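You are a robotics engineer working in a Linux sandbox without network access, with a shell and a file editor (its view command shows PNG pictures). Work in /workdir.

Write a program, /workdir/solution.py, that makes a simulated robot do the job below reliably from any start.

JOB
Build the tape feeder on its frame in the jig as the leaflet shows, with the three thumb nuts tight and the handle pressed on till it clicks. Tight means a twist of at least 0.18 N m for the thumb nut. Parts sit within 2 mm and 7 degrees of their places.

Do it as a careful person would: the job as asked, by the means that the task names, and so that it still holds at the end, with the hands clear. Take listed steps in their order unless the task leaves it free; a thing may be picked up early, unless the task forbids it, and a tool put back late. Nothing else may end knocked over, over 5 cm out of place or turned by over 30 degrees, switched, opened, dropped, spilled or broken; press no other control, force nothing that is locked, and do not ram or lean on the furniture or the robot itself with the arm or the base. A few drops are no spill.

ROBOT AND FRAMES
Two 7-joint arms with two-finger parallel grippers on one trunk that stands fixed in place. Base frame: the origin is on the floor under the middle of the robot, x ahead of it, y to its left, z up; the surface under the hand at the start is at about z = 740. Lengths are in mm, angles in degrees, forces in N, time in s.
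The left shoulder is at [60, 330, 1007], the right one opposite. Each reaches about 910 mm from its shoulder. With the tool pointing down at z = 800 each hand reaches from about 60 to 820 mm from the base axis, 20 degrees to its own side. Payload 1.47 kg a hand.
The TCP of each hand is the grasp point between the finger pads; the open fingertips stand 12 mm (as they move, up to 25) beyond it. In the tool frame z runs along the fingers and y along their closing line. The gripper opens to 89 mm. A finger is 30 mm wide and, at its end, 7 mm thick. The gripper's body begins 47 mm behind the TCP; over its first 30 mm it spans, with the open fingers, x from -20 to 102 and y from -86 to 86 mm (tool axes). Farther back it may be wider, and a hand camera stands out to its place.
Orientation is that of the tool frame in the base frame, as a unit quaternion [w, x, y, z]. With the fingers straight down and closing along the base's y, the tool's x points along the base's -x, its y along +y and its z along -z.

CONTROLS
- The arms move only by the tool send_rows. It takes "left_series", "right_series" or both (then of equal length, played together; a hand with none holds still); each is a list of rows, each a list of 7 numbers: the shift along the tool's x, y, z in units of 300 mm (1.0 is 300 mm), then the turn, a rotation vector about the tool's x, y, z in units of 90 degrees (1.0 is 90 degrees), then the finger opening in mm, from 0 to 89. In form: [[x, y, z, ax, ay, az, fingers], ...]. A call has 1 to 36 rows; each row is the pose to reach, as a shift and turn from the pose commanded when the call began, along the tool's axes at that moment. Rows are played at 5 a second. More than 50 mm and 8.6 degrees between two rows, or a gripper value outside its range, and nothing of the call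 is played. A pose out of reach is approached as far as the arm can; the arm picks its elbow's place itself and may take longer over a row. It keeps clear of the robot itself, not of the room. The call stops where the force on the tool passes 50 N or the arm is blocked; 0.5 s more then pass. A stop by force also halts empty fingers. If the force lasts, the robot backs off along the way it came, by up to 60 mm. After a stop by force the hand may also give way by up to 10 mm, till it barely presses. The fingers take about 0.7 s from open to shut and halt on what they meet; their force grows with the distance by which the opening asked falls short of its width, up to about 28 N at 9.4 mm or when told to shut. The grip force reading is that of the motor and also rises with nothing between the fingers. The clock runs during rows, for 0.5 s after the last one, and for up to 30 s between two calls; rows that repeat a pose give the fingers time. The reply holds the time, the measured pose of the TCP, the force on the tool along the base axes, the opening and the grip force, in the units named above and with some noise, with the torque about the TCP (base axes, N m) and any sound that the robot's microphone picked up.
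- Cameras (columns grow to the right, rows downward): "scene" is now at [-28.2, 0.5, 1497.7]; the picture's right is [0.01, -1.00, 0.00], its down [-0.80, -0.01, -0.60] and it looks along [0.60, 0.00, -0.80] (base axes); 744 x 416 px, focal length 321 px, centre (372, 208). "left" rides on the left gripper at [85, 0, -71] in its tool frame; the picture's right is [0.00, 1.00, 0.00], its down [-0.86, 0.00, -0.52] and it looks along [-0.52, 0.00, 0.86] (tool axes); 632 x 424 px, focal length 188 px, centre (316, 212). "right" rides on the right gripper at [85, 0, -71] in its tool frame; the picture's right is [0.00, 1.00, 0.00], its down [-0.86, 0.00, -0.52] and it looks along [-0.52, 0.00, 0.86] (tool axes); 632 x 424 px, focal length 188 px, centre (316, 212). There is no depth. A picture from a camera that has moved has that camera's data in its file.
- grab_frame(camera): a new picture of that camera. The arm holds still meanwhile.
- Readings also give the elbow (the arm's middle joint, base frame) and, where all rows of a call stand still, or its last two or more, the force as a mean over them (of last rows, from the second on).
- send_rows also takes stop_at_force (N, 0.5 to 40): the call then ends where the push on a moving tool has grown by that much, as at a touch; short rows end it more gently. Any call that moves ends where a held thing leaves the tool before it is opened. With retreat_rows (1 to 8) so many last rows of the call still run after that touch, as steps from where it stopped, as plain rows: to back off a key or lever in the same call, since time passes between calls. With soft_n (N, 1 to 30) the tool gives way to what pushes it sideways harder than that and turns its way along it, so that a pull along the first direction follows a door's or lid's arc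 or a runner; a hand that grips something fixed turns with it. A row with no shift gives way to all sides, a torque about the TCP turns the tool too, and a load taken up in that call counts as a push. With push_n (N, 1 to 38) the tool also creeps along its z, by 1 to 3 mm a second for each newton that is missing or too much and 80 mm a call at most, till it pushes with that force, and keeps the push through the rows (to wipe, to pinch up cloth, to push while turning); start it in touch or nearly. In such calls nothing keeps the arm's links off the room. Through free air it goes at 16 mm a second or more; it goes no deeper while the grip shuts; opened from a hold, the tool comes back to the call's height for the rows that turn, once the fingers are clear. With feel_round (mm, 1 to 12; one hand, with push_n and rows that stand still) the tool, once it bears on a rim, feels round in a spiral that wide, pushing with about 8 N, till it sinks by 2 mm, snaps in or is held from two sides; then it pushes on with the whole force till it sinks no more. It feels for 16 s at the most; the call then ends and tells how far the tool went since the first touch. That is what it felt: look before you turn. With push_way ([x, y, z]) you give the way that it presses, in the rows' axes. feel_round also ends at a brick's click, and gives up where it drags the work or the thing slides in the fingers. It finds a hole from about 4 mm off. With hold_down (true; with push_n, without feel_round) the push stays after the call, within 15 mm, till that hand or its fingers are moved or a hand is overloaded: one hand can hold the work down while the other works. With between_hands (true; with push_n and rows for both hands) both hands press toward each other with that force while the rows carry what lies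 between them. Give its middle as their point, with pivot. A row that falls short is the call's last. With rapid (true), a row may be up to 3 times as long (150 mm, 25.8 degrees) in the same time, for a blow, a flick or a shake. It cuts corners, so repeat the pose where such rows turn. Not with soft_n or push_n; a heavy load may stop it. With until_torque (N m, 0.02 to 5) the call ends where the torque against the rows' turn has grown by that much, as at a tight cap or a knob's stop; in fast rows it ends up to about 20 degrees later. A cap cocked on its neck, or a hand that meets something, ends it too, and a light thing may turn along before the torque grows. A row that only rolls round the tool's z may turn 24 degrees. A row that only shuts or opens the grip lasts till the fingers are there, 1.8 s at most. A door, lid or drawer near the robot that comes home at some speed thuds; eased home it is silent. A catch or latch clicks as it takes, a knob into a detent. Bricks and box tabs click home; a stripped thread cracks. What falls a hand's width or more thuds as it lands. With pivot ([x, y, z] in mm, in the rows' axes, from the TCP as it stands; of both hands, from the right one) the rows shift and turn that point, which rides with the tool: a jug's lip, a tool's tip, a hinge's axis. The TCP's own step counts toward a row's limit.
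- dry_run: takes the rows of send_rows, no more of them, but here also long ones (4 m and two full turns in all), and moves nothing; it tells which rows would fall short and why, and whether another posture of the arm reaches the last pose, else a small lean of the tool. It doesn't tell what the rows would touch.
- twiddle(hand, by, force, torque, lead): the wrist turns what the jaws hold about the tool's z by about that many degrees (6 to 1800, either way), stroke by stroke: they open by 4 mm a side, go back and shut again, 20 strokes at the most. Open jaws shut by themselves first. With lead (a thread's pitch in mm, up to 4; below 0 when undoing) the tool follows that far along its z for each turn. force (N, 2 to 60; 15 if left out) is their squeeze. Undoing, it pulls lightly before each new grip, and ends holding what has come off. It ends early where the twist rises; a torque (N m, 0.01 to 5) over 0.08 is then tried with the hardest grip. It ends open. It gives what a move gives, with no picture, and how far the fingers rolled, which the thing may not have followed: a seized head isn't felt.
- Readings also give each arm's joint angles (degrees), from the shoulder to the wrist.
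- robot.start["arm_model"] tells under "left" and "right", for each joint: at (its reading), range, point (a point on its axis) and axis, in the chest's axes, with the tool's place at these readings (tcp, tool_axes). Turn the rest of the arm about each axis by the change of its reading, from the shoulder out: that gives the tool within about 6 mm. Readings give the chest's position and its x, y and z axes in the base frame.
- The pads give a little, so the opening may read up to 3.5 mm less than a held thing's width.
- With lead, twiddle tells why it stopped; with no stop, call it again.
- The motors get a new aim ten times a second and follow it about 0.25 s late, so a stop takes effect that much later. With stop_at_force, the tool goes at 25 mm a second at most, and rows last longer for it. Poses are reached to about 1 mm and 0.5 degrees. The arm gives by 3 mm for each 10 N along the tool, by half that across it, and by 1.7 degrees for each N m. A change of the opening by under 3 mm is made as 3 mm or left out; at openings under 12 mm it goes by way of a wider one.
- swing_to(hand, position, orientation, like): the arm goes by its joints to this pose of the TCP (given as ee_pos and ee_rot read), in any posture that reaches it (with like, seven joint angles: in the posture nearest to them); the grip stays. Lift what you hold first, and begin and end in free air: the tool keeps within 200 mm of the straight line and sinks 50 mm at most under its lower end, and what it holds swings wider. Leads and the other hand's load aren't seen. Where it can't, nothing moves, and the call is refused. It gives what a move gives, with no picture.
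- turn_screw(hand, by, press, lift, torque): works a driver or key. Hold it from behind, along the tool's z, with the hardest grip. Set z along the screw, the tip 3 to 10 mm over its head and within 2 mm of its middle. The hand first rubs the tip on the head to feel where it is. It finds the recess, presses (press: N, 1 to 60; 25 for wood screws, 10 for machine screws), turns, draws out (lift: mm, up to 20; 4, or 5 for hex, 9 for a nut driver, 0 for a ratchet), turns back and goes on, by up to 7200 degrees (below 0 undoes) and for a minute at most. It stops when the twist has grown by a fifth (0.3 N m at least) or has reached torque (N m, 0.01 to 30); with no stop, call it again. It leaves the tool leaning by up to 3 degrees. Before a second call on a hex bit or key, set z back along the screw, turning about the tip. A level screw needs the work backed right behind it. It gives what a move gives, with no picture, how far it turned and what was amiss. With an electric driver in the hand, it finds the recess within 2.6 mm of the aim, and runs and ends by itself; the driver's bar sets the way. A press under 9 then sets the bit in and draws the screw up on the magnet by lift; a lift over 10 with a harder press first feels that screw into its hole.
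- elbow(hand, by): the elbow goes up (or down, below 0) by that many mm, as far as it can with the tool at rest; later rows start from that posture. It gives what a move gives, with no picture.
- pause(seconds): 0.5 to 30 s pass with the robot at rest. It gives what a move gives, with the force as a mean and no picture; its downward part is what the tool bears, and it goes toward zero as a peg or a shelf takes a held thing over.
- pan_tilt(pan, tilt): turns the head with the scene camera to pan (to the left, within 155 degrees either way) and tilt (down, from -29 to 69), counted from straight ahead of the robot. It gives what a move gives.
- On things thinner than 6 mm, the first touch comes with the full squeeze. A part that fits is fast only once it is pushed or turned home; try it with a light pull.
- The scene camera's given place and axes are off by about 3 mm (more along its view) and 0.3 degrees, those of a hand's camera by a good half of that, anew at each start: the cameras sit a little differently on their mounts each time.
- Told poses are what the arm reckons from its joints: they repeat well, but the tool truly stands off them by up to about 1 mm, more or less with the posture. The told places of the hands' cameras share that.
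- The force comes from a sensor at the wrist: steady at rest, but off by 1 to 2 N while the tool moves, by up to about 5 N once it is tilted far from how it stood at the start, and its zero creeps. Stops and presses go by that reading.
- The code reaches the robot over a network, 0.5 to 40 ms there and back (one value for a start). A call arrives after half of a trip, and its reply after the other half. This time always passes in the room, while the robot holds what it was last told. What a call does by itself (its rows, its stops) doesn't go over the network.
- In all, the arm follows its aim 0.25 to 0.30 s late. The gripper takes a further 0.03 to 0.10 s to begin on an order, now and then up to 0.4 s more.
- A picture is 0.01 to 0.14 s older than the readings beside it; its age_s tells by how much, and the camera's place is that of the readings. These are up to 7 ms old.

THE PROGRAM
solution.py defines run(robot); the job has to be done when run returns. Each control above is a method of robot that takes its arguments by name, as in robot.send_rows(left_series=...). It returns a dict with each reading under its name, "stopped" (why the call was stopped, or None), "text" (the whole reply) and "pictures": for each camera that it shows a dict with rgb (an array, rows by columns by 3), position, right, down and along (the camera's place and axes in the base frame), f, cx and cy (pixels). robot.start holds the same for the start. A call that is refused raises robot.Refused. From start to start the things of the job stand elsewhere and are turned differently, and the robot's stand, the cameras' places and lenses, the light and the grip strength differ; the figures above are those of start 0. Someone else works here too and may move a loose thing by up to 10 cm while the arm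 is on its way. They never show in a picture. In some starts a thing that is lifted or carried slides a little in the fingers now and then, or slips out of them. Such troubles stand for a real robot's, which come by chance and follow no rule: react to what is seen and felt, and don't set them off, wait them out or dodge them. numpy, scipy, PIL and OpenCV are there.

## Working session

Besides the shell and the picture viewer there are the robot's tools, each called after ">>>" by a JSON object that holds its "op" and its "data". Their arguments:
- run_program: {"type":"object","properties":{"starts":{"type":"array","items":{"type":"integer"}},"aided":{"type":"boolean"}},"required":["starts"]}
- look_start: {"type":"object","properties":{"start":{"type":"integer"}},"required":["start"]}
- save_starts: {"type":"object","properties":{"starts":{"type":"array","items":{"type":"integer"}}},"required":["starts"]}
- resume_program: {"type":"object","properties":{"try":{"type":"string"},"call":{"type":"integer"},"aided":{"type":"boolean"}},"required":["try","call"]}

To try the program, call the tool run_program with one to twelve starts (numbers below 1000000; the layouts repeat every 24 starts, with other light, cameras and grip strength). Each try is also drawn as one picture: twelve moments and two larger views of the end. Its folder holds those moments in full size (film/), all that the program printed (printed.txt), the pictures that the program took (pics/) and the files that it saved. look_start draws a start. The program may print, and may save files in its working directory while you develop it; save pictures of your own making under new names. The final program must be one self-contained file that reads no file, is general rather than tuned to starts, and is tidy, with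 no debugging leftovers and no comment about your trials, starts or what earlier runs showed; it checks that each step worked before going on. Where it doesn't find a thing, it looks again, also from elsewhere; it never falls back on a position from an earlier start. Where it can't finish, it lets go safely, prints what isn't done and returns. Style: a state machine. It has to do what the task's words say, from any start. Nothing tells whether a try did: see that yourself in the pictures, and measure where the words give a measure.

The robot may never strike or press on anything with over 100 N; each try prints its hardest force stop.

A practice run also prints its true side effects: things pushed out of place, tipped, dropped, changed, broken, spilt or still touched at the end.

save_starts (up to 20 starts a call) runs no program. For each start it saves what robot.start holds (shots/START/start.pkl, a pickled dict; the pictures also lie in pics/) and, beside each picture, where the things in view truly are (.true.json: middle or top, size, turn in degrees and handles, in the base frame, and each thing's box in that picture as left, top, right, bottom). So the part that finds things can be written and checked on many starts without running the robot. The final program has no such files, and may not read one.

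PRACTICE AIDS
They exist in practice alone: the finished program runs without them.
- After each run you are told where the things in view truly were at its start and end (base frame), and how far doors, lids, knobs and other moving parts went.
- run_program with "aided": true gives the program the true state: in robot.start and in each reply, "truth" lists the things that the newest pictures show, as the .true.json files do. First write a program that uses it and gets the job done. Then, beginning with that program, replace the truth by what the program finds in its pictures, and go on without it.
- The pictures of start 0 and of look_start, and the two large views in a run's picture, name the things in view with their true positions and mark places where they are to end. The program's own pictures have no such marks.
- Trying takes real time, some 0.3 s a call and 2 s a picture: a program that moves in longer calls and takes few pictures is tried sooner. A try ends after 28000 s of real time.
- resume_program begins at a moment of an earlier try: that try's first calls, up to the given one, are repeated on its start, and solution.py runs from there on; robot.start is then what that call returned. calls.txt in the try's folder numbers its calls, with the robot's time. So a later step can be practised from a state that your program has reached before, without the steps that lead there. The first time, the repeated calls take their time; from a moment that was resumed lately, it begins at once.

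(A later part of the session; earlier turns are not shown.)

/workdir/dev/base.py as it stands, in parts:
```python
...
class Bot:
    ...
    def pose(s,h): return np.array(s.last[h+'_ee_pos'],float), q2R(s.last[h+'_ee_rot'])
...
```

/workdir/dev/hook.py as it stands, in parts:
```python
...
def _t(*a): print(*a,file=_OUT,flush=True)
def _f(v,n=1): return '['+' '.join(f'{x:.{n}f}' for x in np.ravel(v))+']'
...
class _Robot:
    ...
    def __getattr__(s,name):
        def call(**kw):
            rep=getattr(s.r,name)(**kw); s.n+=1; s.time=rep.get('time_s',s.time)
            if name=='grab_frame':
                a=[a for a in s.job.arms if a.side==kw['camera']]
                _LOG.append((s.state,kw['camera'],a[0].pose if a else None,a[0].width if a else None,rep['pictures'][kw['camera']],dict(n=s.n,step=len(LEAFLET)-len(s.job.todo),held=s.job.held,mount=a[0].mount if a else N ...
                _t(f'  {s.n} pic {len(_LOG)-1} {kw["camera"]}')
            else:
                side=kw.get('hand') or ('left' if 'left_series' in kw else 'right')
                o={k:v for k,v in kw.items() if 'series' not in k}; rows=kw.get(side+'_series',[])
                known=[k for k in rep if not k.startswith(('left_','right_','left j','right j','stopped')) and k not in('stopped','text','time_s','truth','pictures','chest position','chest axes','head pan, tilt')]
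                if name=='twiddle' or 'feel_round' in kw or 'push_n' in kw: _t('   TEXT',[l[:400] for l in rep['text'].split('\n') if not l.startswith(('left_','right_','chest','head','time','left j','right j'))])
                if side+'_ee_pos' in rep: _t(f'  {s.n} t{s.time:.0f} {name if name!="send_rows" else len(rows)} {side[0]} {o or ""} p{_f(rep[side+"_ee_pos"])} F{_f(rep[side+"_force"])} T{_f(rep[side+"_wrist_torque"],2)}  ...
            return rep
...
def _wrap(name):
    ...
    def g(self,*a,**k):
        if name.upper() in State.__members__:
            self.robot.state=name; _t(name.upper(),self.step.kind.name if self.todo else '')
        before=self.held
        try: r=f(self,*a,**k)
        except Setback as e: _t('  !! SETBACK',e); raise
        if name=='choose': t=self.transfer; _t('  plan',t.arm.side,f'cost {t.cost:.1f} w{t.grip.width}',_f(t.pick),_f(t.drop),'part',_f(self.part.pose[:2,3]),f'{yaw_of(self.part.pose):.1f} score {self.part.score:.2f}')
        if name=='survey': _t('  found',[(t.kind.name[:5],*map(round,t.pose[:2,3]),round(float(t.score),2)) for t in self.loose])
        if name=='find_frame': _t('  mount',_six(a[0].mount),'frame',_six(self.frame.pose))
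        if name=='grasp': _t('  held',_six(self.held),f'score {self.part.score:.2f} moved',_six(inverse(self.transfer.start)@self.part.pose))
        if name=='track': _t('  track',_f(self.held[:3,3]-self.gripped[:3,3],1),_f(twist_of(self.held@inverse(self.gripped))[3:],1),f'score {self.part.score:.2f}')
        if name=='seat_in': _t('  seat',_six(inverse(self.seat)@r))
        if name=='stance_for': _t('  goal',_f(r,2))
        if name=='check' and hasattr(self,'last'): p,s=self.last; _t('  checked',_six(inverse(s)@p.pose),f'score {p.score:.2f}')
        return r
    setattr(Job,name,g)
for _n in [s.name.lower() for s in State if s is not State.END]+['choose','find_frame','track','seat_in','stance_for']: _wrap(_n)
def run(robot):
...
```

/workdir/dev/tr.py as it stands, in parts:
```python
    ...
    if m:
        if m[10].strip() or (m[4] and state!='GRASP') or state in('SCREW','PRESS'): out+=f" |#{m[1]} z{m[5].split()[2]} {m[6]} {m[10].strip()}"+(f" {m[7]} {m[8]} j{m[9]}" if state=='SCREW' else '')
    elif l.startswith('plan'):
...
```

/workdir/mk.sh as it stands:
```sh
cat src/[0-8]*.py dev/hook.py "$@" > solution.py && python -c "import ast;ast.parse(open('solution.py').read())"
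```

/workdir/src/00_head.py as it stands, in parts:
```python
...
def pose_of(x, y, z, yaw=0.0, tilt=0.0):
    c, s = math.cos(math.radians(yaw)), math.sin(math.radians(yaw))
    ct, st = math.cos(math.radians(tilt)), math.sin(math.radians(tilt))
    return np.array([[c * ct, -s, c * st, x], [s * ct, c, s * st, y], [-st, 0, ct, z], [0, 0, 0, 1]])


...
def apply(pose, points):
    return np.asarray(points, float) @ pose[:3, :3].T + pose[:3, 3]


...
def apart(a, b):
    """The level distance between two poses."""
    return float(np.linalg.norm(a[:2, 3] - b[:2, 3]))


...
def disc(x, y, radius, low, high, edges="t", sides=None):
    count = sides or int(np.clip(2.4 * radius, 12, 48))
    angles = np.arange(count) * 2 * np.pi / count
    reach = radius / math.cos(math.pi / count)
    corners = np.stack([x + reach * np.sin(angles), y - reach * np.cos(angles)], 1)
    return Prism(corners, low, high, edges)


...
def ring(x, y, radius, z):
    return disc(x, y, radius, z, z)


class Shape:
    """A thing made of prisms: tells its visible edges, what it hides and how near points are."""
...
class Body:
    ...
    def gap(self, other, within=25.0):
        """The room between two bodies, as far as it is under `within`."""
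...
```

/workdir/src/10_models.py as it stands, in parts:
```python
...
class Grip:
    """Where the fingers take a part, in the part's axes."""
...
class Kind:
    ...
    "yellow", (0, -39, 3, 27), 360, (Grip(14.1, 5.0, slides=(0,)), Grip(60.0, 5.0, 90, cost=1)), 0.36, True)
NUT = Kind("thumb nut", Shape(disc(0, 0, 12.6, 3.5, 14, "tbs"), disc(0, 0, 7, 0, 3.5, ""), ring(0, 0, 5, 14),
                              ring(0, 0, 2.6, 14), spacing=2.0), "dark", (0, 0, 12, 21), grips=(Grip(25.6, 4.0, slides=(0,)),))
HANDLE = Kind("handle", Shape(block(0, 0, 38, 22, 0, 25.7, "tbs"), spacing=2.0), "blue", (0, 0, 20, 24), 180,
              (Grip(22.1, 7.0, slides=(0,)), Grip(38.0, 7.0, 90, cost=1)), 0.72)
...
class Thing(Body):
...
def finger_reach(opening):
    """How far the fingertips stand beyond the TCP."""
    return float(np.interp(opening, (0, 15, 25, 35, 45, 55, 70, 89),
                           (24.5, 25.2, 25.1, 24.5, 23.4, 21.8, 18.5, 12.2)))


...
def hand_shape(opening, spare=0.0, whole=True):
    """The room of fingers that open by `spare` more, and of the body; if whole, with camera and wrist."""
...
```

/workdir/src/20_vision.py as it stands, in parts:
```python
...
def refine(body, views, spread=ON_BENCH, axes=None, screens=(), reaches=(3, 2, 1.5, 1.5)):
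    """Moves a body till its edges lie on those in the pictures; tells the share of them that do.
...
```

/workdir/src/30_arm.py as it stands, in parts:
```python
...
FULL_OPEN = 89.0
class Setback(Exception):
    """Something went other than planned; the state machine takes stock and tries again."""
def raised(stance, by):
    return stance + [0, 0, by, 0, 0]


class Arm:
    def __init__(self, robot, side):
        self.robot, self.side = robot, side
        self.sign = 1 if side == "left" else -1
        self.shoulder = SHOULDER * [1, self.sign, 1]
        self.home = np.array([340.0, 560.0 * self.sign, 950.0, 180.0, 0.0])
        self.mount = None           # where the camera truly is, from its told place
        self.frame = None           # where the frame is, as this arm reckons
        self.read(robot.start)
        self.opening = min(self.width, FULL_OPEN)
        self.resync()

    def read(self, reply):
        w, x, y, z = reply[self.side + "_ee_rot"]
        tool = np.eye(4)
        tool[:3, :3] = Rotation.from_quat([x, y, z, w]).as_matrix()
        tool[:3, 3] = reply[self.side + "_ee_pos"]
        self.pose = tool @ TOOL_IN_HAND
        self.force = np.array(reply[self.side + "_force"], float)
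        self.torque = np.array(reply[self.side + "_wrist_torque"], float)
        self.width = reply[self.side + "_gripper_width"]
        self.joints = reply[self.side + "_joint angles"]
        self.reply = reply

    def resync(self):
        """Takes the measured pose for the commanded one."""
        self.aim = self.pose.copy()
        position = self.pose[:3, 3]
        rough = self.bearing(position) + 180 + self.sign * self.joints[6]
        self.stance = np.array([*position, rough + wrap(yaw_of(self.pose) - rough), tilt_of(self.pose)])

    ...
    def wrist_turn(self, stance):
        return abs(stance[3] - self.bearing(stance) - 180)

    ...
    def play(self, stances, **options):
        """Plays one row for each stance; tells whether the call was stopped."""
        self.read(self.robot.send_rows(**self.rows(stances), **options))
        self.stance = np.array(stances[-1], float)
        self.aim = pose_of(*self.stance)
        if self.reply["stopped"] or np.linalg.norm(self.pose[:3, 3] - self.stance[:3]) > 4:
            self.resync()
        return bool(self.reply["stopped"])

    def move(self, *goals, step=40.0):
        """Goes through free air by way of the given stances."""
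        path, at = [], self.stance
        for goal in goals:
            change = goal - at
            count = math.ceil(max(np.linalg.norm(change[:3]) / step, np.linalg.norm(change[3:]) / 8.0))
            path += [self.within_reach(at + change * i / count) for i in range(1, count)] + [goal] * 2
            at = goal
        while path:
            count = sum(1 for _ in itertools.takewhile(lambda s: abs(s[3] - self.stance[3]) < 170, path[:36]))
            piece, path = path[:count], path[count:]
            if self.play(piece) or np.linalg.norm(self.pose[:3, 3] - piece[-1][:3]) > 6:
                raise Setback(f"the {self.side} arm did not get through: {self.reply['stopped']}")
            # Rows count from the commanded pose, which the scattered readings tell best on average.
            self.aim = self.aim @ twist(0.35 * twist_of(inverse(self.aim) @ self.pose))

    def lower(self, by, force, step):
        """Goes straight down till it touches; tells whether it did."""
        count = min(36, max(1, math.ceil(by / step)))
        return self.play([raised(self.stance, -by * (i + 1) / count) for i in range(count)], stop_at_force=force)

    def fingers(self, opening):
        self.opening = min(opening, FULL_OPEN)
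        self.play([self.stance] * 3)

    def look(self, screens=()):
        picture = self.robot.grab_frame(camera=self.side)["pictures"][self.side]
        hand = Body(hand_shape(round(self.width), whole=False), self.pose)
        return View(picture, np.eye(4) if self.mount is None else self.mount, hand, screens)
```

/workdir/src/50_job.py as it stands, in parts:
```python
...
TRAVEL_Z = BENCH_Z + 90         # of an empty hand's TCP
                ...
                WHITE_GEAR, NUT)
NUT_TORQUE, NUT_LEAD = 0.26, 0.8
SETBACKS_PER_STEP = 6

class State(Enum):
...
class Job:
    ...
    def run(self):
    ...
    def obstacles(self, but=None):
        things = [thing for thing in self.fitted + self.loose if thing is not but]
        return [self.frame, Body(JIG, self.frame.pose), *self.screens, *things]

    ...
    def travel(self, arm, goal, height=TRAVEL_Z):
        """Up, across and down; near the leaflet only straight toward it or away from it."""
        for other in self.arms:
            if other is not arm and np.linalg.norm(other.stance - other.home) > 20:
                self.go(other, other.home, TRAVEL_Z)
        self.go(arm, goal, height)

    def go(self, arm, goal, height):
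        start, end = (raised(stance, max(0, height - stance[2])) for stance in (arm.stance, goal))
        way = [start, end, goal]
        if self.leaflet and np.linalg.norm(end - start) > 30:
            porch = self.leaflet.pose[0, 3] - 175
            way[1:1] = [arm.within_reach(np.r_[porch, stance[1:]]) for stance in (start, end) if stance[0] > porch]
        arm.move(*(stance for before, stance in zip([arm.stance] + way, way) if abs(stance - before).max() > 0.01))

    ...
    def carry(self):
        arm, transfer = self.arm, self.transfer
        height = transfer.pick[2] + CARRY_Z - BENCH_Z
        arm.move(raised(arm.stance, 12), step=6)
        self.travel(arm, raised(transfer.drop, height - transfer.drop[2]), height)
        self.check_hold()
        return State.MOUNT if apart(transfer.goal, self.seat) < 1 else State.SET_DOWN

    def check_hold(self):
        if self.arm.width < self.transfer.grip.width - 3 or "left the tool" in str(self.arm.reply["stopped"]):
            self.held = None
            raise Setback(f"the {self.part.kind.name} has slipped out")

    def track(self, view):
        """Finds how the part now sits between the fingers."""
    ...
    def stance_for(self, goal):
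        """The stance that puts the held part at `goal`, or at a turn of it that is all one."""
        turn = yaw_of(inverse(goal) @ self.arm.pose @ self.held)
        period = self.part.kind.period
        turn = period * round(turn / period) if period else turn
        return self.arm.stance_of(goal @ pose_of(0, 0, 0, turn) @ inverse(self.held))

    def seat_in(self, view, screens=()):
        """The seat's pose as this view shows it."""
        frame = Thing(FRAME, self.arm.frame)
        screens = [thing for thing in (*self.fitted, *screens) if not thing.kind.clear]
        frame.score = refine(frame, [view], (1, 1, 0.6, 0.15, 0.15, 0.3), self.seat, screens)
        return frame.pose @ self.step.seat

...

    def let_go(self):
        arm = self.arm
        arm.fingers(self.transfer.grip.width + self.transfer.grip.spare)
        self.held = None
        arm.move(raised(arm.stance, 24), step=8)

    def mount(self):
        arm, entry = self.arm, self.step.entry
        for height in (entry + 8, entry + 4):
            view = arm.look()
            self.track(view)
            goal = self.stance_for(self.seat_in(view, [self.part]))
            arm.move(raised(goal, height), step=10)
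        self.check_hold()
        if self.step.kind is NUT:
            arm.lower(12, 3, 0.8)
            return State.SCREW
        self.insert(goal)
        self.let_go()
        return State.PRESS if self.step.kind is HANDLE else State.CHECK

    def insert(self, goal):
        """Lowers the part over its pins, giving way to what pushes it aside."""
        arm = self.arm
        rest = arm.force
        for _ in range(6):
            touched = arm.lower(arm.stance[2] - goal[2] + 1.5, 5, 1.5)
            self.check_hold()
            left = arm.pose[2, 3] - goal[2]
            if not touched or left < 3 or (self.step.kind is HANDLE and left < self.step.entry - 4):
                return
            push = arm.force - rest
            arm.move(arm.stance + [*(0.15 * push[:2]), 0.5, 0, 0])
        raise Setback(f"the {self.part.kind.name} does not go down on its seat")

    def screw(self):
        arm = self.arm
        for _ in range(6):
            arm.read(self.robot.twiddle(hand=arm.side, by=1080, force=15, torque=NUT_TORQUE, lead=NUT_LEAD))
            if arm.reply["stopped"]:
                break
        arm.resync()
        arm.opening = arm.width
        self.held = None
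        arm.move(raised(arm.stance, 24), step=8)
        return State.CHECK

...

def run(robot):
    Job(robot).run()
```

```bash
cd /workdir && python - <<'E'
import re
p='src/30_arm.py'; s=open(p).read()
s=s.replace("""        self.frame = None           # where the frame is, as this arm reckons
""","""        self.frame = None           # where the frame is, as this arm reckons
        self.heard = ""
""")
s=s.replace("""        self.reply = reply

""","""        self.stop = reply.get("stopped") or ""
        self.heard += str(reply.get("heard", ""))

""")
s=s.replace("""        if self.reply["stopped"] or np.linalg.norm(self.pose[:3, 3] - self.stance[:3]) > 4:
            self.resync()
        return bool(self.reply["stopped"])
""","""        fell_short = np.linalg.norm(self.pose[:3, 3] - self.stance[:3]) > 4 and np.linalg.norm(self.force) < 6
        if self.stop or fell_short:
            self.resync()
        return bool(self.stop)
""")
s=s.replace("""{self.reply['stopped']}""","{self.stop}")
open(p,'w').write(s)

p='src/10_models.py'; s=open(p).read()
s=s.replace("""NUT = Kind("thumb nut", Shape(disc(0, 0, 12.6, 3.5, 14, "tbs"), disc(0, 0, 7, 0, 3.5, ""), ring(0, 0, 5, 14),
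                              ring(0, 0, 2.6, 14), spacing=2.0), "dark", (0, 0, 12, 21), grips=(Grip(25.6, 4.0, slides=(0,)),))""",
"""NUT = Kind("thumb nut", Shape(
    disc(0, 0, 12.6, 3.5, 14, "tbs"), disc(0, 0, 7, 0, 3.5, ""), ring(0, 0, 5, 14), ring(0, 0, 2.6, 14),
    spacing=2.0), "dark", (0, 0, 12, 21), grips=(Grip(25.6, 4.0, slides=(0,), spare=12),))""")
open(p,'w').write(s)

p='src/50_job.py'; s=open(p).read()
a=s.index("    def mount(self):"); b=s.index("def run(robot):")
s=s[:a]+'''    def mount(self):
        arm, entry = self.arm, self.step.entry
        for height in (entry + 8, entry + 4):
            view = arm.look()
            self.track(view)
            goal = self.stance_for(self.seat_in(view, [self.part]))
            arm.move(raised(goal, height), step=10)
            self.check_hold()
        arm.heard = ""
        self.insert(goal)
        if self.step.kind is NUT:
            return State.SCREW
        self.let_go()
        return State.PRESS if self.step.kind is HANDLE else State.CHECK

    def insert(self, goal):
        """Lowers the part over its pins, giving way to what pushes it aside."""
        arm = self.arm
        force, step, enough = {NUT: (3, 0.8, 7), HANDLE: (5, 1.5, 10)}.get(self.step.kind, (5, 1.5, 3))
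        rest = arm.force
        for _ in range(6):
            touched = arm.lower(arm.stance[2] - goal[2] + 1.5, force, step)
            self.check_hold()
            if not touched or arm.pose[2, 3] - goal[2] < enough:
                return
            push = arm.force - rest
            arm.move(arm.stance + [*(0.15 * push[:2]), 0.5, 0, 0])
        raise Setback(f"the {self.part.kind.name} does not go down on its seat")

    def free_sweep(self, stance):
        """The yaws, to either side of a stance's, between which open fingers can roll untouched."""
        hand, ends = hand_shape(NUT.grips[0].width, STROKE_SPARE), []
        for way in (5, -5):
            trials = (stance + [0, 0, 0, turn, 0] for turn in range(way, 18 * way, way))
            free = itertools.takewhile(lambda trial: self.arm.wrist_turn(trial) < 135 and all(
                Body(hand, pose_of(*trial)).gap(other) > 2 for other in self.obstacles()), trials)
            ends.append([stance, *free][-1][3])
        return ends

    def stroke(self, hub, first, last, step, torque):
        """Takes a new grip on the nut and turns it clockwise; tells whether it resisted with that torque."""
        arm, width = self.arm, NUT.grips[0].width
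        offset = np.zeros(3) if self.held is None else self.held[:3, 3] * [1, 1, 0]

        def roll(to, level, lead, step):
            start = arm.stance[3]
            yaws = np.linspace(start, to, 1 + max(1, math.ceil(abs(to - start) / step)))[1:]
            return [np.r_[apply(pose_of(*hub[:2], level + lead * (yaw - start) / 360, yaw), -offset), yaw, 0]
                    for yaw in yaws]

        if self.held is None:
            arm.opening = width + STROKE_SPARE
        if arm.play([arm.stance] + roll(first, hub[2] if self.held is None else arm.stance[2], 0, 22)):
            raise Setback(f"the hand was stopped at the nut: {arm.stop}")
        self.held, arm.opening = None, 0
        arm.play([arm.stance])
        if abs(arm.width - width) > 3:
            raise Setback("the fingers missed the thumb nut")
        arm.play(roll(last, arm.stance[2], NUT_LEAD, step), until_torque=torque)
        return "torque grew" in arm.stop

    def screw(self):
        """Runs the nut down stroke by stroke, tightens it, and proves that it is tight."""
        arm, grip = self.arm, NUT.grips[0]
        level = self.seat[2, 3] + grip.depth + 2 + finger_reach(grip.width)
        hub = np.r_[(arm.pose @ self.held)[:2, 3], level, arm.stance[3], 0]
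        first, last = self.free_sweep(hub)
        near = max(last, first - 60)
        for _ in range(math.ceil(THREAD_TURNS * 360 / max(first - last, 45))):
            if self.stroke(hub, first, last, 22, SEATING_TORQUE):
                self.stroke(hub, first, near, 4, TIGHTENING_TORQUE)
                if self.stroke(hub, first, near, 4, PROVING_TORQUE):
                    self.let_go(STROKE_SPARE)
                    return State.CHECK
        raise Setback("the thumb nut does not get tight")

    def press(self):
        """Presses on the handle with shut fingers, harder each time, till it clicks."""
        arm = self.arm
        arm.fingers(0)
        above = arm.stance
        top = self.seat[2, 3] + HANDLE.shape.box[1][2] + finger_reach(0)
        for force in PRESS_FORCES:
            arm.lower(arm.stance[2] - top + 26, force, 1.2)
            if "snap" in arm.heard:
                break
        arm.move(above, step=8)
        if "snap" not in arm.heard:
            raise Setback("the handle did not click")
        return State.CHECK

    def check(self):
        """Makes sure, by a look, that the part is down on its seat."""
        arm, kind = self.arm, self.step.kind
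        arm.move(raised(arm.stance, 26))
        arm.fingers(FULL_OPEN)
        view = arm.look()
        seat = self.seat_in(view, [Thing(kind, self.seat)])
        part = Thing(kind, seat)
        part.score = refine(part, [view], (0.3, 0.3, 3, 1, 1, 2), screens=[t for t in self.fitted if not t.kind.clear])
        self.last = part, seat
        if part.score < 0.8 * kind.least:
            print(f"the {kind.name} is not on its seat")
            return State.PLAN
        self.fitted.append(Thing(kind, self.seat))
        self.todo.pop(0)
        self.setbacks, self.part = 0, None
        print(f"{kind.name} fitted")
        return State.PLAN

    def recover(self):
        if any(arm.frame is None for arm in self.arms):
            return State.ORIENT
        if self.held is not None and self.arm.width > self.transfer.grip.width - 3:
            return State.LEAVE
        self.held = None
        if self.transfer:
            arm = self.arm
            arm.fingers(self.transfer.grip.width + self.transfer.grip.spare)
            self.go(arm, raised(arm.stance, 24), TRAVEL_Z)
            if self.part not in self.loose and apart(arm.pose, self.seat) < 40:
                return State.CHECK
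        return State.PLAN

    def leave(self):
        for arm in self.arms:
            if arm.opening == 0:
                arm.fingers(arm.width + 6)
            self.go(arm, arm.home, TRAVEL_Z)
        return State.END


'''+s[b:]
s=s.replace("""NUT_TORQUE, NUT_LEAD = 0.26, 0.8
""","""NUT_LEAD, THREAD_TURNS, STROKE_SPARE = 0.8, 10, 8.0
SEATING_TORQUE, TIGHTENING_TORQUE, PROVING_TORQUE = 0.12, 0.3, 0.22
PRESS_FORCES = (22, 32, 40)
""")
s=s.replace("""    def let_go(self):
        arm = self.arm
        arm.fingers(self.transfer.grip.width + self.transfer.grip.spare)""","""    def let_go(self, spare=None):
        arm = self.arm
        arm.fingers(self.transfer.grip.width + (spare or self.transfer.grip.spare))""")
s=s.replace("""str(self.arm.reply["stopped"])""","self.arm.stop")
s=s.replace("""        self.travel(arm, raised(transfer.drop, height - transfer.drop[2]), height)
""","""        self.travel(arm, raised(transfer.drop, height - transfer.drop[2]), height)
""")
open(p,'w').write(s)
p='dev/hook.py'; s=open(p).read()
s=s.replace("if not k.startswith(('left_','right_','left j','right j','stopped'))","if not k.startswith(('left_','right_','left j','right j','stopped','stopped in'))")
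s=s.replace("""('TOUCH' if 'changed by as much' in (rep['stopped'] or '') else""","""('TOUCH' if 'changed by as much' in (rep['stopped'] or '') else 'TORQUE' if 'torque grew' in (rep['stopped'] or '') else""")
s=s.replace("""        if name=='stance_for'""","""        if name=='free_sweep': _t('  sweep',_f(r))
        if name=='stance_for'""").replace("'seat_in','stance_for']","'seat_in','stance_for','free_sweep']")
s=s.replace("""w{rep[side+"_gripper_width"]} j7""","""w{rep[side+"_gripper_width"]}/{rep[side+"_grip_force"]} j7""")
open(p,'w').write(s)
p='dev/tr.py'; s=open(p).read()
s=s.replace("if m[10].strip() or (m[4] and state!='GRASP') or state in('SCREW','PRESS'):","if m[10].strip() or (m[4] and state not in('GRASP','SCREW')) or state in('PRESS',):")
s=s.replace("if m:\n","if m:\n        if state=='SCREW' and m[4]: out+='.'\n",1)
open(p,'w').write(s)
E
sh mk.sh
```

```text
(no output)
```

>>> {"op": "run_program", "data": {"starts": [49,55,56,57,59,62]}}

```text
start 49: the program did not end by itself; ended at 171 s after 107 calls; force stops 0; side effects: none; picture: runs/017_start49/film.png
truly, at the start (base frame, mm): white gear middle [480.0, 196.0, 751.0], turned -111.0 degrees; yellow gear middle [751.0, 309.0, 747.0], turned -25.0 degrees; sprocket wheel middle [777.0, 184.0, 745.0], turned -163.0 degrees; stepper drive middle [645.0, 233.0, 751.0], turned -84.0 degrees; feeder control card middle [646.0, 313.0, 746.0], turned -174.0 degrees; guide roller middle [807.0, 339.0, 750.0], turned -27.0 degrees; guide roller middle [584.0, 170.0, 750.0], turned -8.0 degrees; pinch wheel middle [660.0, -366.0, 749.0], turned 46.0 degrees; latch lever middle [687.0, -519.0, 749.0], turned -143.0 degrees; feeder side cover middle [813.0, -39.0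, 748.0], turned 92.0 degrees; thumb nut middle [707.0, 11.0, 747.0], turned -163.0 degrees; thumb nut middle [507.0, -166.0, 747.0], turned -25.0 degrees; thumb nut middle [395.0, -331.0, 747.0], turned 57.0 degrees; feeder handle middle [713.0, -68.0, 753.0], turned 66.0 degrees; feeder frame middle [626.0, -52.0, 766.0], turned -90.0 degrees
truly, at the end (base frame, mm): white gear middle [611.0, 42.0, 762.0], turned -107.0 degrees; yellow gear middle [616.0, 71.0, 764.0], turned -58.0 degrees; sprocket wheel middle [641.0, 92.0, 768.0], turned -164.0 degrees; stepper drive middle [645.0, 233.0, 751.0], turned -84.0 degrees; feeder control card middle [646.0, 313.0, 746.0], turned -174.0 degrees; guide roller middle [807.0, 339.0, 750.0], turned -27.0 degrees; guide roller middle [584.0, 170.0, 750.0], turned -8.0 degrees; peel wheel middle [783.0, -394.0, 749.0], turned -95.0 degrees; pinch wheel middle [660.0, -366.0, 749.0], turned 46.0 degrees; latch lever middle [687.0, -519.0, 749.0], turned -143.0 degrees; feeder side cover middle [813.0, -39.0, 748.0], turned 92.0 degrees; thumb nut middle [707.0, 11.0, 747.0], turned -163.0 degrees; thumb nut middle [507.0, -166.0, 747.0], turned -25.0 degrees; thumb nut middle [395.0, -331.0, 747.0], turned 57.0 degrees; feeder handle middle [713.0, -68.0, 753.0], turned 66.0 degrees; feeder frame middle [626.0, -52.0, 766.0], turned -90.0 degrees
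white gear fitted
yellow gear fitted
sprocket wheel fitted

start 55: the program ran to its end; ended at 654 s after 459 calls; force stops 0; side effects: none; picture: runs/017_start55/film.png
truly, at the start (base frame, mm): white gear middle [446.0, 313.0, 751.0], turned 126.0 degrees; yellow gear middle [371.0, 47.0, 747.0], turned -24.0 degrees; sprocket wheel middle [580.0, 280.0, 745.0], turned -78.0 degrees; stepper drive middle [684.0, 337.0, 751.0], turned 27.0 degrees; feeder control card middle [800.0, 374.0, 746.0], turned -60.0 degrees; guide roller middle [414.0, 400.0, 750.0], turned -19.0 degrees; guide roller middle [498.0, 427.0, 750.0], turned 96.0 degrees; peel wheel middle [766.0, -337.0, 749.0], turned -31.0 degrees; pinch wheel middle [447.0, -58.0, 749.0], turned -106.0 degrees; latch lever middle [497.0, -401.0, 749.0], turned -25.0 degrees; feeder side cover middle [722.0, 16.0, 748.0], turned 95.0 degrees; thumb nut middle [858.0, -233.0, 747.0], turned 84.0 degrees; thumb nut middle [646.0, -239.0, 747.0], turned 161.0 degrees; thumb nut middle [868.0, -341.0, 747.0], turned 134.0 degrees; feeder handle middle [606.0, -369.0, 753.0], turned 4.0 degrees; feeder frame middle [576.0, -2.0, 766.0], turned -90.0 degrees
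truly, at the end (base frame, mm): white gear middle [561.0, 92.0, 762.0], turned 120.0 degrees; yellow gear middle [566.0, 121.0, 764.0], turned -21.0 degrees; sprocket wheel middle [590.0, 142.0, 768.0], turned -78.0 degrees; stepper drive middle [561.0, 64.0, 763.0], turned -90.0 degrees; feeder control card middle [559.0, -9.0, 763.0], turned -90.0 degrees; peel wheel middle [601.0, -69.0, 761.0], turned -1.0 degrees; pinch wheel middle [601.0, -98.0, 761.0], turned -108.0 degrees; latch lever middle [552.0, -115.0, 761.0], turned -90.0 degrees; feeder side cover middle [576.0, 19.0, 782.0], turned -90.0 degrees; thumb nut middle [544.0, 160.0, 788.0], turned -70.0 degrees; thumb nut middle [577.0, -124.0, 788.0], turned -18.0 degrees; thumb nut middle [608.0, -20.0, 789.0], turned 52.0 degrees; feeder handle middle [602.0, -157.0, 765.0], turned 90.0 degrees
GRASP: the fingers missed the white gear
the white gear has left its place
white gear fitted
yellow gear fitted
sprocket wheel fitted
stepper drive fitted
control card fitted
guide roller fitted
guide roller fitted
latch lever fitted
pinch wheel fitted
peel wheel fitted
side cover fitted
CARRY: the right arm did not get through: stopped in row 4 (right hand): the held thing left the tool; the commanded pose is now the measured one
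SCREW: row 2 steps farther than a row can; nothing moved
thumb nut fitted
SCREW: row 2 steps farther than a row can; nothing moved
thumb nut fitted
SCREW: row 2 steps farther than a row can; nothing moved
thumb nut fitted
handle fitted
done

start 56: the program ran to its end; ended at 182 s after 115 calls; force stops 0; side effects: none; picture: runs/017_start56/film.png
truly, at the start (base frame, mm): white gear middle [408.0, 72.0, 751.0], turned 9.0 degrees; yellow gear middle [831.0, 232.0, 747.0], turned -105.0 degrees; sprocket wheel middle [908.0, 218.0, 745.0], turned 179.0 degrees; stepper drive middle [318.0, 198.0, 751.0], turned -179.0 degrees; feeder control card middle [670.0, 258.0, 746.0], turned -3.0 degrees; guide roller middle [740.0, 314.0, 750.0], turned -4.0 degrees; guide roller middle [442.0, 241.0, 750.0], turned 21.0 degrees; peel wheel middle [423.0, -29.0, 749.0], turned -113.0 degrees; pinch wheel middle [730.0, -237.0, 749.0], turned 147.0 degrees; latch lever middle [556.0, -244.0, 749.0], turned -116.0 degrees; feeder side cover middle [710.0, 45.0, 748.0], turned -83.0 degrees; thumb nut middle [493.0, -316.0, 747.0], turned -65.0 degrees; thumb nut middle [707.0, -379.0, 747.0], turned 43.0 degrees; thumb nut middle [648.0, -377.0, 747.0], turned 102.0 degrees; feeder handle middle [660.0, -243.0, 753.0], turned 11.0 degrees; feeder frame middle [576.0, -2.0, 766.0], turned -90.0 degrees
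truly, at the end (base frame, mm): white gear middle [561.0, 92.0, 762.0], turned 11.0 degrees; yellow gear middle [566.0, 122.0, 764.0], turned -123.0 degrees; sprocket wheel middle [590.0, 143.0, 768.0], turned -154.0 degrees; stepper drive middle [318.0, 198.0, 751.0], turned -179.0 degrees; feeder control card middle [670.0, 258.0, 746.0], turned -3.0 degrees; guide roller middle [740.0, 314.0, 750.0], turned -4.0 degrees; guide roller middle [442.0, 241.0, 750.0], turned 21.0 degrees; peel wheel middle [423.0, -29.0, 749.0], turned -113.0 degrees; pinch wheel middle [730.0, -237.0, 749.0], turned 147.0 degrees; latch lever middle [556.0, -244.0, 749.0], turned -116.0 degrees; feeder side cover middle [710.0, 45.0, 748.0], turned -83.0 degrees; thumb nut middle [493.0, -316.0, 747.0], turned -65.0 degrees; thumb nut middle [707.0, -379.0, 747.0], turned 43.0 degrees; thumb nut middle [648.0, -377.0, 747.0], turned 102.0 degrees; feeder handle middle [660.0, -243.0, 753.0], turned 11.0 degrees; feeder frame middle [576.0, -2.0, 766.0], turned -90.0 degrees
white gear fitted
yellow gear fitted
MOUNT: the sprocket wheel does not go down on its seat
LEAVE: the left arm did not get through: 
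not done: sprocket wheel, stepper drive, control card, guide roller, guide roller, latch lever, pinch wheel, peel wheel, side cover, thumb nut, thumb nut, thumb nut, handle

start 57: the program ran to its end; ended at 390 s after 272 calls; force stops 0; side effects: none; picture: runs/017_start57/film.png
truly, at the start (base frame, mm): white gear middle [695.0, 264.0, 751.0], turned -16.0 degrees; yellow gear middle [438.0, 130.0, 747.0], turned -151.0 degrees; sprocket wheel middle [604.0, 306.0, 745.0], turned 12.0 degrees; stepper drive middle [445.0, 265.0, 751.0], turned 171.0 degrees; feeder control card middle [753.0, 380.0, 746.0], turned -19.0 degrees; guide roller middle [890.0, 413.0, 750.0], turned -174.0 degrees; guide roller middle [445.0, 458.0, 750.0], turned 49.0 degrees; peel wheel middle [560.0, -180.0, 749.0], turned 105.0 degrees; pinch wheel middle [623.0, -170.0, 749.0], turned -121.0 degrees; latch lever middle [439.0, -312.0, 749.0], turned -178.0 degrees; feeder side cover middle [722.0, 26.0, 748.0], turned 85.0 degrees; thumb nut middle [461.0, -199.0, 747.0], turned 26.0 degrees; thumb nut middle [598.0, -310.0, 747.0], turned -141.0 degrees; thumb nut middle [680.0, -177.0, 747.0], turned 52.0 degrees; feeder handle middle [673.0, -271.0, 753.0], turned 88.0 degrees; feeder frame middle [576.0, 48.0, 766.0], turned -90.0 degrees
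truly, at the end (base frame, mm): white gear middle [597.0, 138.0, 764.0], turned 151.0 degrees; yellow gear middle [438.0, 130.0, 747.0], turned -151.0 degrees; sprocket wheel middle [604.0, 306.0, 745.0], turned 12.0 degrees; stepper drive middle [445.0, 265.0, 751.0], turned 171.0 degrees; feeder control card middle [753.0, 380.0, 746.0], turned -19.0 degrees; guide roller middle [445.0, 458.0, 750.0], turned 49.0 degrees; peel wheel middle [560.0, -180.0, 749.0], turned 105.0 degrees; pinch wheel middle [623.0, -170.0, 749.0], turned -121.0 degrees; latch lever middle [439.0, -312.0, 749.0], turned -178.0 degrees; feeder side cover middle [722.0, 26.0, 748.0], turned 85.0 degrees; thumb nut middle [461.0, -199.0, 747.0], turned 26.0 degrees; thumb nut middle [598.0, -310.0, 747.0], turned -141.0 degrees; thumb nut middle [680.0, -177.0, 747.0], turned 52.0 degrees; feeder handle middle [673.0, -271.0, 753.0], turned 88.0 degrees
CARRY: the left arm did not get through: stopped in row 11 (left hand): the held thing left the tool; the commanded pose is now the measured one
the white gear is not on its seat
SURVEY: no white gear is to be seen
SURVEY: no white gear is to be seen
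SURVEY: no white gear is to be seen
SURVEY: no white gear is to be seen
SURVEY: no white gear is to be seen
SURVEY: no white gear is to be seen
not done: white gear, yellow gear, sprocket wheel, stepper drive, control card, guide roller, guide roller, latch lever, pinch wheel, peel wheel, side cover, thumb nut, thumb nut, thumb nut, handle

start 59: the program ran to its end; ended at 534 s after 381 calls; force stops 0; side effects: none; picture: runs/017_start59/film.png
truly, at the start (base frame, mm): white gear middle [460.0, 100.0, 751.0], turned -93.0 degrees; sprocket wheel middle [633.0, 347.0, 745.0], turned 169.0 degrees; stepper drive middle [776.0, 348.0, 751.0], turned 167.0 degrees; feeder control card middle [431.0, 359.0, 746.0], turned 0.0 degrees; guide roller middle [832.0, 224.0, 750.0], turned -162.0 degrees; guide roller middle [671.0, 278.0, 750.0], turned -80.0 degrees; peel wheel middle [520.0, -15.0, 749.0], turned 87.0 degrees; pinch wheel middle [695.0, -324.0, 749.0], turned -47.0 degrees; latch lever middle [731.0, -216.0, 749.0], turned 150.0 degrees; feeder side cover middle [781.0, 13.0, 748.0], turned -96.0 degrees; thumb nut middle [825.0, -197.0, 747.0], turned 106.0 degrees; thumb nut middle [563.0, -216.0, 747.0], turned 28.0 degrees; thumb nut middle [607.0, -270.0, 747.0], turned -176.0 degrees; feeder handle middle [753.0, -389.0, 753.0], turned -149.0 degrees; feeder frame middle [626.0, 48.0, 766.0], turned -90.0 degrees
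truly, at the end (base frame, mm): white gear middle [612.0, 141.0, 762.0], turned -91.0 degrees; yellow gear middle [617.0, 171.0, 764.0], turned -161.0 degrees; sprocket wheel middle [641.0, 191.0, 768.0], turned 169.0 degrees; stepper drive middle [612.0, 114.0, 763.0], turned -90.0 degrees; feeder control card middle [610.0, 42.0, 763.0], turned -90.0 degrees; guide roller middle [655.0, 78.0, 762.0], turned -163.0 degrees; guide roller middle [654.0, 130.0, 762.0], turned -85.0 degrees; peel wheel middle [651.0, -18.0, 761.0], turned 88.0 degrees; pinch wheel middle [651.0, -48.0, 761.0], turned -43.0 degrees; latch lever middle [602.0, -66.0, 761.0], turned -90.0 degrees; feeder side cover middle [627.0, 69.0, 782.0], turned -90.0 degrees; thumb nut middle [825.0, -197.0, 747.0], turned 106.0 degrees; thumb nut middle [594.0, 209.0, 788.0], turned -136.0 degrees; thumb nut middle [655.0, 3.0, 784.0], turned -177.0 degrees; feeder handle middle [753.0, -389.0, 753.0], turned -149.0 degrees
white gear fitted
yellow gear fitted
sprocket wheel fitted
stepper drive fitted
control card fitted
guide roller fitted
guide roller fitted
latch lever fitted
pinch wheel fitted
peel wheel fitted
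CARRY: the left arm did not get through: stopped in row 4 (left hand): the held thing left the tool; the commanded pose is now the measured one
side cover fitted
SCREW: row 2 steps farther than a row can; nothing moved
thumb nut fitted
CARRY: the right arm did not get through: 
not done: thumb nut, thumb nut, handle

start 62: the program ran to its end; ended at 513 s after 358 calls; force stops 0; side effects: none; picture: runs/017_start62/film.png
truly, at the start (base frame, mm): white gear middle [478.0, 48.0, 751.0], turned 60.0 degrees; yellow gear middle [647.0, 457.0, 747.0], turned -78.0 degrees; sprocket wheel middle [385.0, 288.0, 745.0], turned -33.0 degrees; stepper drive middle [806.0, 426.0, 751.0], turned 58.0 degrees; feeder control card middle [627.0, 581.0, 746.0], turned -64.0 degrees; guide roller middle [631.0, 337.0, 750.0], turned -20.0 degrees; guide roller middle [781.0, 300.0, 750.0], turned -108.0 degrees; peel wheel middle [442.0, -224.0, 749.0], turned 9.0 degrees; pinch wheel middle [745.0, -137.0, 749.0], turned -29.0 degrees; latch lever middle [459.0, -63.0, 749.0], turned -93.0 degrees; feeder side cover middle [710.0, 116.0, 748.0], turned -93.0 degrees; thumb nut middle [636.0, -210.0, 747.0], turned 157.0 degrees; thumb nut middle [591.0, -290.0, 747.0], turned -61.0 degrees; thumb nut middle [565.0, -158.0, 747.0], turned -7.0 degrees; feeder handle middle [913.0, -221.0, 753.0], turned -41.0 degrees; feeder frame middle [576.0, 98.0, 766.0], turned -90.0 degrees
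truly, at the end (base frame, mm): white gear middle [561.0, 191.0, 762.0], turned 60.0 degrees; yellow gear middle [566.0, 221.0, 764.0], turned -132.0 degrees; sprocket wheel middle [591.0, 241.0, 768.0], turned -33.0 degrees; stepper drive middle [561.0, 164.0, 763.0], turned -90.0 degrees; feeder control card middle [559.0, 91.0, 763.0], turned -90.0 degrees; guide roller middle [602.0, 180.0, 762.0], turned -22.0 degrees; guide roller middle [605.0, 128.0, 762.0], turned -105.0 degrees; peel wheel middle [601.0, 32.0, 761.0], turned 31.0 degrees; pinch wheel middle [601.0, 2.0, 761.0], turned -32.0 degrees; latch lever middle [551.0, -15.0, 761.0], turned -90.0 degrees; feeder side cover middle [576.0, 119.0, 782.0], turned -90.0 degrees; thumb nut middle [636.0, -210.0, 747.0], turned 157.0 degrees; thumb nut middle [591.0, -290.0, 747.0], turned -61.0 degrees; thumb nut middle [565.0, -158.0, 747.0], turned -7.0 degrees; feeder handle middle [913.0, -221.0, 753.0], turned -41.0 degrees
SURVEY: no white gear is to be seen
white gear fitted
yellow gear fitted
sprocket wheel fitted
CARRY: the left arm did not get through: stopped in row 12 (left hand): the held thing left the tool; the commanded pose is now the measured one
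stepper drive fitted
control card fitted
guide roller fitted
guide roller fitted
latch lever fitted
pinch wheel fitted
peel wheel fitted
side cover fitted
INSPECT: the left arm did not get through: 
RECOVER: the left arm did not get through: 
RECOVER: the left arm did not get through: 
RECOVER: the left arm did not get through: 
RECOVER: the left arm did not get through: 
RECOVER: the left arm did not get through: 
RECOVER: the left arm did not get through: 
not done: thumb nut, thumb nut, thumb nut, handle
```

```bash
cd /workdir; tail -n 22 runs/017_start49/trace.txt | cut -c1-250; echo ======56; sed -n '/PLAN sprocket/,$p' runs/017_start56/trace.txt | cut -c1-200 | grep -v pic | tail -n 60
```

```text
  seat [0.48 0.66 -0.27 -0.15 0.08 -0.11]
  goal [642.27 91.92 790.30 194.90 19.90]
  97 t159 4 l  p[642.9 92.3 808.6] F[0.3 -0.5 -1.5] T[0.08 0.03 0.03] w46.8/28.3 j7 81.3  
  98 pic 35 left
  track [-0.3 0.3 0.3] [-0.0 -0.1 0.0] score 0.84
  seat [0.75 0.70 -0.27 -0.20 0.10 -0.12]
  goal [642.30 91.90 790.32 194.90 19.86]
  99 t160 2 l  p[642.4 92.3 805.0] F[0.2 -0.4 -1.5] T[0.06 0.02 0.02] w46.8/28.3 j7 82.0  
  100 t163 11 l {'stop_at_force': 5} p[642.6 92.0 791.6] F[0.3 -0.6 -0.3] T[0.09 0.02 0.04] w46.8/27.7 j7 83.1 TOUCH 
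  101 t164 3 l  p[642.6 92.0 791.6] F[0.3 -0.6 -0.3] T[0.08 0.04 0.03] w52.6/0.1 j7 83.2  
  102 t166 4 l  p[641.9 91.5 815.7] F[0.3 -0.6 -0.3] T[0.10 0.03 0.03] w52.6/0.0 j7 81.4  
CHECK sprocket wheel
  103 t166 2 l  p[642.7 92.0 841.5] F[0.2 -0.6 -0.5] T[0.08 0.01 0.03] w52.6/0.0 j7 79.3  
  104 t168 3 l  p[642.7 91.9 841.5] F[0.3 -0.5 -0.4] T[0.07 0.03 0.03] w88.6/0.0 j7 79.3  
  105 pic 36 left
  seat [0.57 0.39 0.25 -0.25 0.15 -0.06]
  checked [-0.16 0.11 1.18 -0.31 0.02 0.00] score 0.94
PLAN stepper drive
  plan left cost 2.6 w27.5 [642.7 245.9 774.9 95.9 0.0] [610.6 27.5 786.7 90.0 -0.0] part [644.0 232.5] -84.1 score 0.85
INSPECT stepper drive
  106 t171 14 l  p[642.8 245.2 837.4] F[0.3 -0.5 -0.4] T[0.07 0.06 0.00] w88.6/0.0 j7 -43.3  
  107 pic 37 left
======56
PLAN sprocket wheel
  plan left cost 8.3 w46.7 [901.2 219.2 769.0 165.0 45.0] [584.3 139.3 791.2 195.0 45.0] part [908.2 217.4] -0.0 score 0.94
INSPECT sprocket wheel
  89 t147 13 l  p[901.2 218.9 830.0] F[0.8 0.3 0.2] T[-0.01 0.09 -0.07] w88.8/0.1 j7 -43.7  
  plan left cost 8.3 w46.7 [901.4 219.2 769.0 165.0 45.0] [584.3 139.3 791.2 195.0 45.0] part [908.4 217.3] 0.0 score 0.96
GRASP sprocket wheel
  91 t150 4 l  p[901.2 219.7 797.2] F[0.5 0.3 0.3] T[-0.01 0.08 -0.06] w55.5/0.1 j7 -44.6  
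  92 t152 8 l {'stop_at_force': 8} p[901.8 219.5 768.6] F[0.8 0.4 0.2] T[-0.01 0.09 -0.07] w55.5/0.0 j7 -44.1  
  94 t153 3 l  p[901.7 219.3 768.6] F[0.5 0.3 -0.1] T[-0.01 0.03 -0.07] w46.4/27.1 j7 -44.1  
  held [15.52 -0.06 -24.92 63.42 -8.54 -153.28] score 0.90 moved [-0.26 0.25 0.00 -0.00 0.00 -0.00]
CARRY sprocket wheel
  96 t154 3 l  p[901.7 218.9 780.7] F[0.6 0.2 -1.1] T[0.01 0.08 -0.05] w46.4/27.9 j7 -44.1  
  97 t158 16 l  p[584.6 138.7 828.8] F[0.1 0.2 -0.6] T[-0.03 0.08 -0.04] w46.0/27.4 j7 -113.7  
MOUNT sprocket wheel
  track [-0.4 0.2 0.6] [0.0 -0.0 0.0] score 0.98
  seat [-0.44 0.33 -0.11 0.06 0.02 0.02]
  goal [585.15 140.03 789.94 194.98 45.06]
  99 t160 4 l  p[585.0 140.1 808.4] F[0.2 0.4 -0.7] T[-0.03 0.08 -0.05] w46.0/27.3 j7 -111.8  
  track [-0.6 0.2 0.5] [0.0 -0.0 0.0] score 0.97
  seat [-0.51 0.28 -0.00 0.08 0.04 0.03]
  goal [584.92 140.04 790.03 194.98 45.06]
  101 t161 2 l  p[584.4 139.4 804.5] F[0.3 0.3 -1.0] T[-0.02 0.07 -0.04] w46.0/27.1 j7 -111.3  
  102 t163 11 l {'stop_at_force': 5} p[585.0 139.8 794.2] F[0.1 0.8 0.6] T[-0.05 0.05 -0.08] w46.0/27.2 j7 -110.1 TOUCH 
  103 t164 2 l  p[584.9 140.0 794.7] F[0.1 0.7 -0.8] T[-0.02 0.07 -0.05] w46.0/27.1 j7 -110.1  
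  104 t166 5 l {'stop_at_force': 5} p[585.0 140.0 794.2] F[0.2 0.6 0.4] T[-0.03 0.07 -0.06] w46.0/27.7 j7 -109.8 TOUCH 
  105 t167 2 l  p[585.2 139.8 794.6] F[0.0 0.5 -0.8] T[-0.04 0.05 -0.07] w46.0/27.5 j7 -109.7  
  106 t168 5 l {'stop_at_force': 5} p[585.2 140.0 793.9] F[0.2 0.4 0.6] T[-0.03 0.09 -0.05] w46.0/27.0 j7 -109.3 TOUCH 
  107 t169 2 l  p[585.2 140.1 794.4] F[0.1 0.5 -0.6] T[-0.05 0.08 -0.07] w46.0/27.9 j7 -109.3  
  108 t170 4 l {'stop_at_force': 5} p[585.3 140.0 793.8] F[0.0 0.6 0.3] T[-0.04 0.03 -0.07] w46.0/27.3 j7 -109.0 TOUCH 
  109 t171 2 l  p[585.3 140.1 794.4] F[0.3 0.5 -0.6] T[-0.04 0.09 -0.06] w46.0/27.5 j7 -109.0  
  110 t172 4 l {'stop_at_force': 5} p[585.3 140.3 793.8] F[0.3 0.3 0.5] T[-0.02 0.07 -0.05] w46.0/27.5 j7 -108.6 TOUCH 
  111 t174 2 l  p[585.4 140.2 794.4] F[0.2 0.1 -0.6] T[0.00 0.08 -0.02] w46.0/27.0 j7 -108.6  
  112 t175 4 l {'stop_at_force': 5} p[585.4 140.3 793.8] F[0.1 0.5 0.5] T[-0.05 0.06 -0.07] w46.0/27.4 j7 -108.2 TOUCH 
  113 t176 2 l  p[585.4 140.4 794.3] F[0.2 0.3 -0.8] T[-0.02 0.06 -0.04] w46.0/27.5 j7 -108.2  
  !! SETBACK the sprocket wheel does not go down on its seat
RECOVER sprocket wheel
LEAVE sprocket wheel
  114 t177 3 l  p[585.4 140.3 794.4] F[0.1 0.2 0.4] T[-0.01 0.06 -0.04] w51.6/0.0 j7 -108.2  
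  115 t182 16 l  p[445.5 377.4 897.6] F[0.2 0.2 0.1] T[-0.02 0.03 -0.01] w51.6/0.0 j7 -176.2  {'left hand out of reach, approached as far as the arm can': 'row 10 (row 10: joint 5, 7 at its end (1 is 
  !! SETBACK the left arm did not get through: 
```

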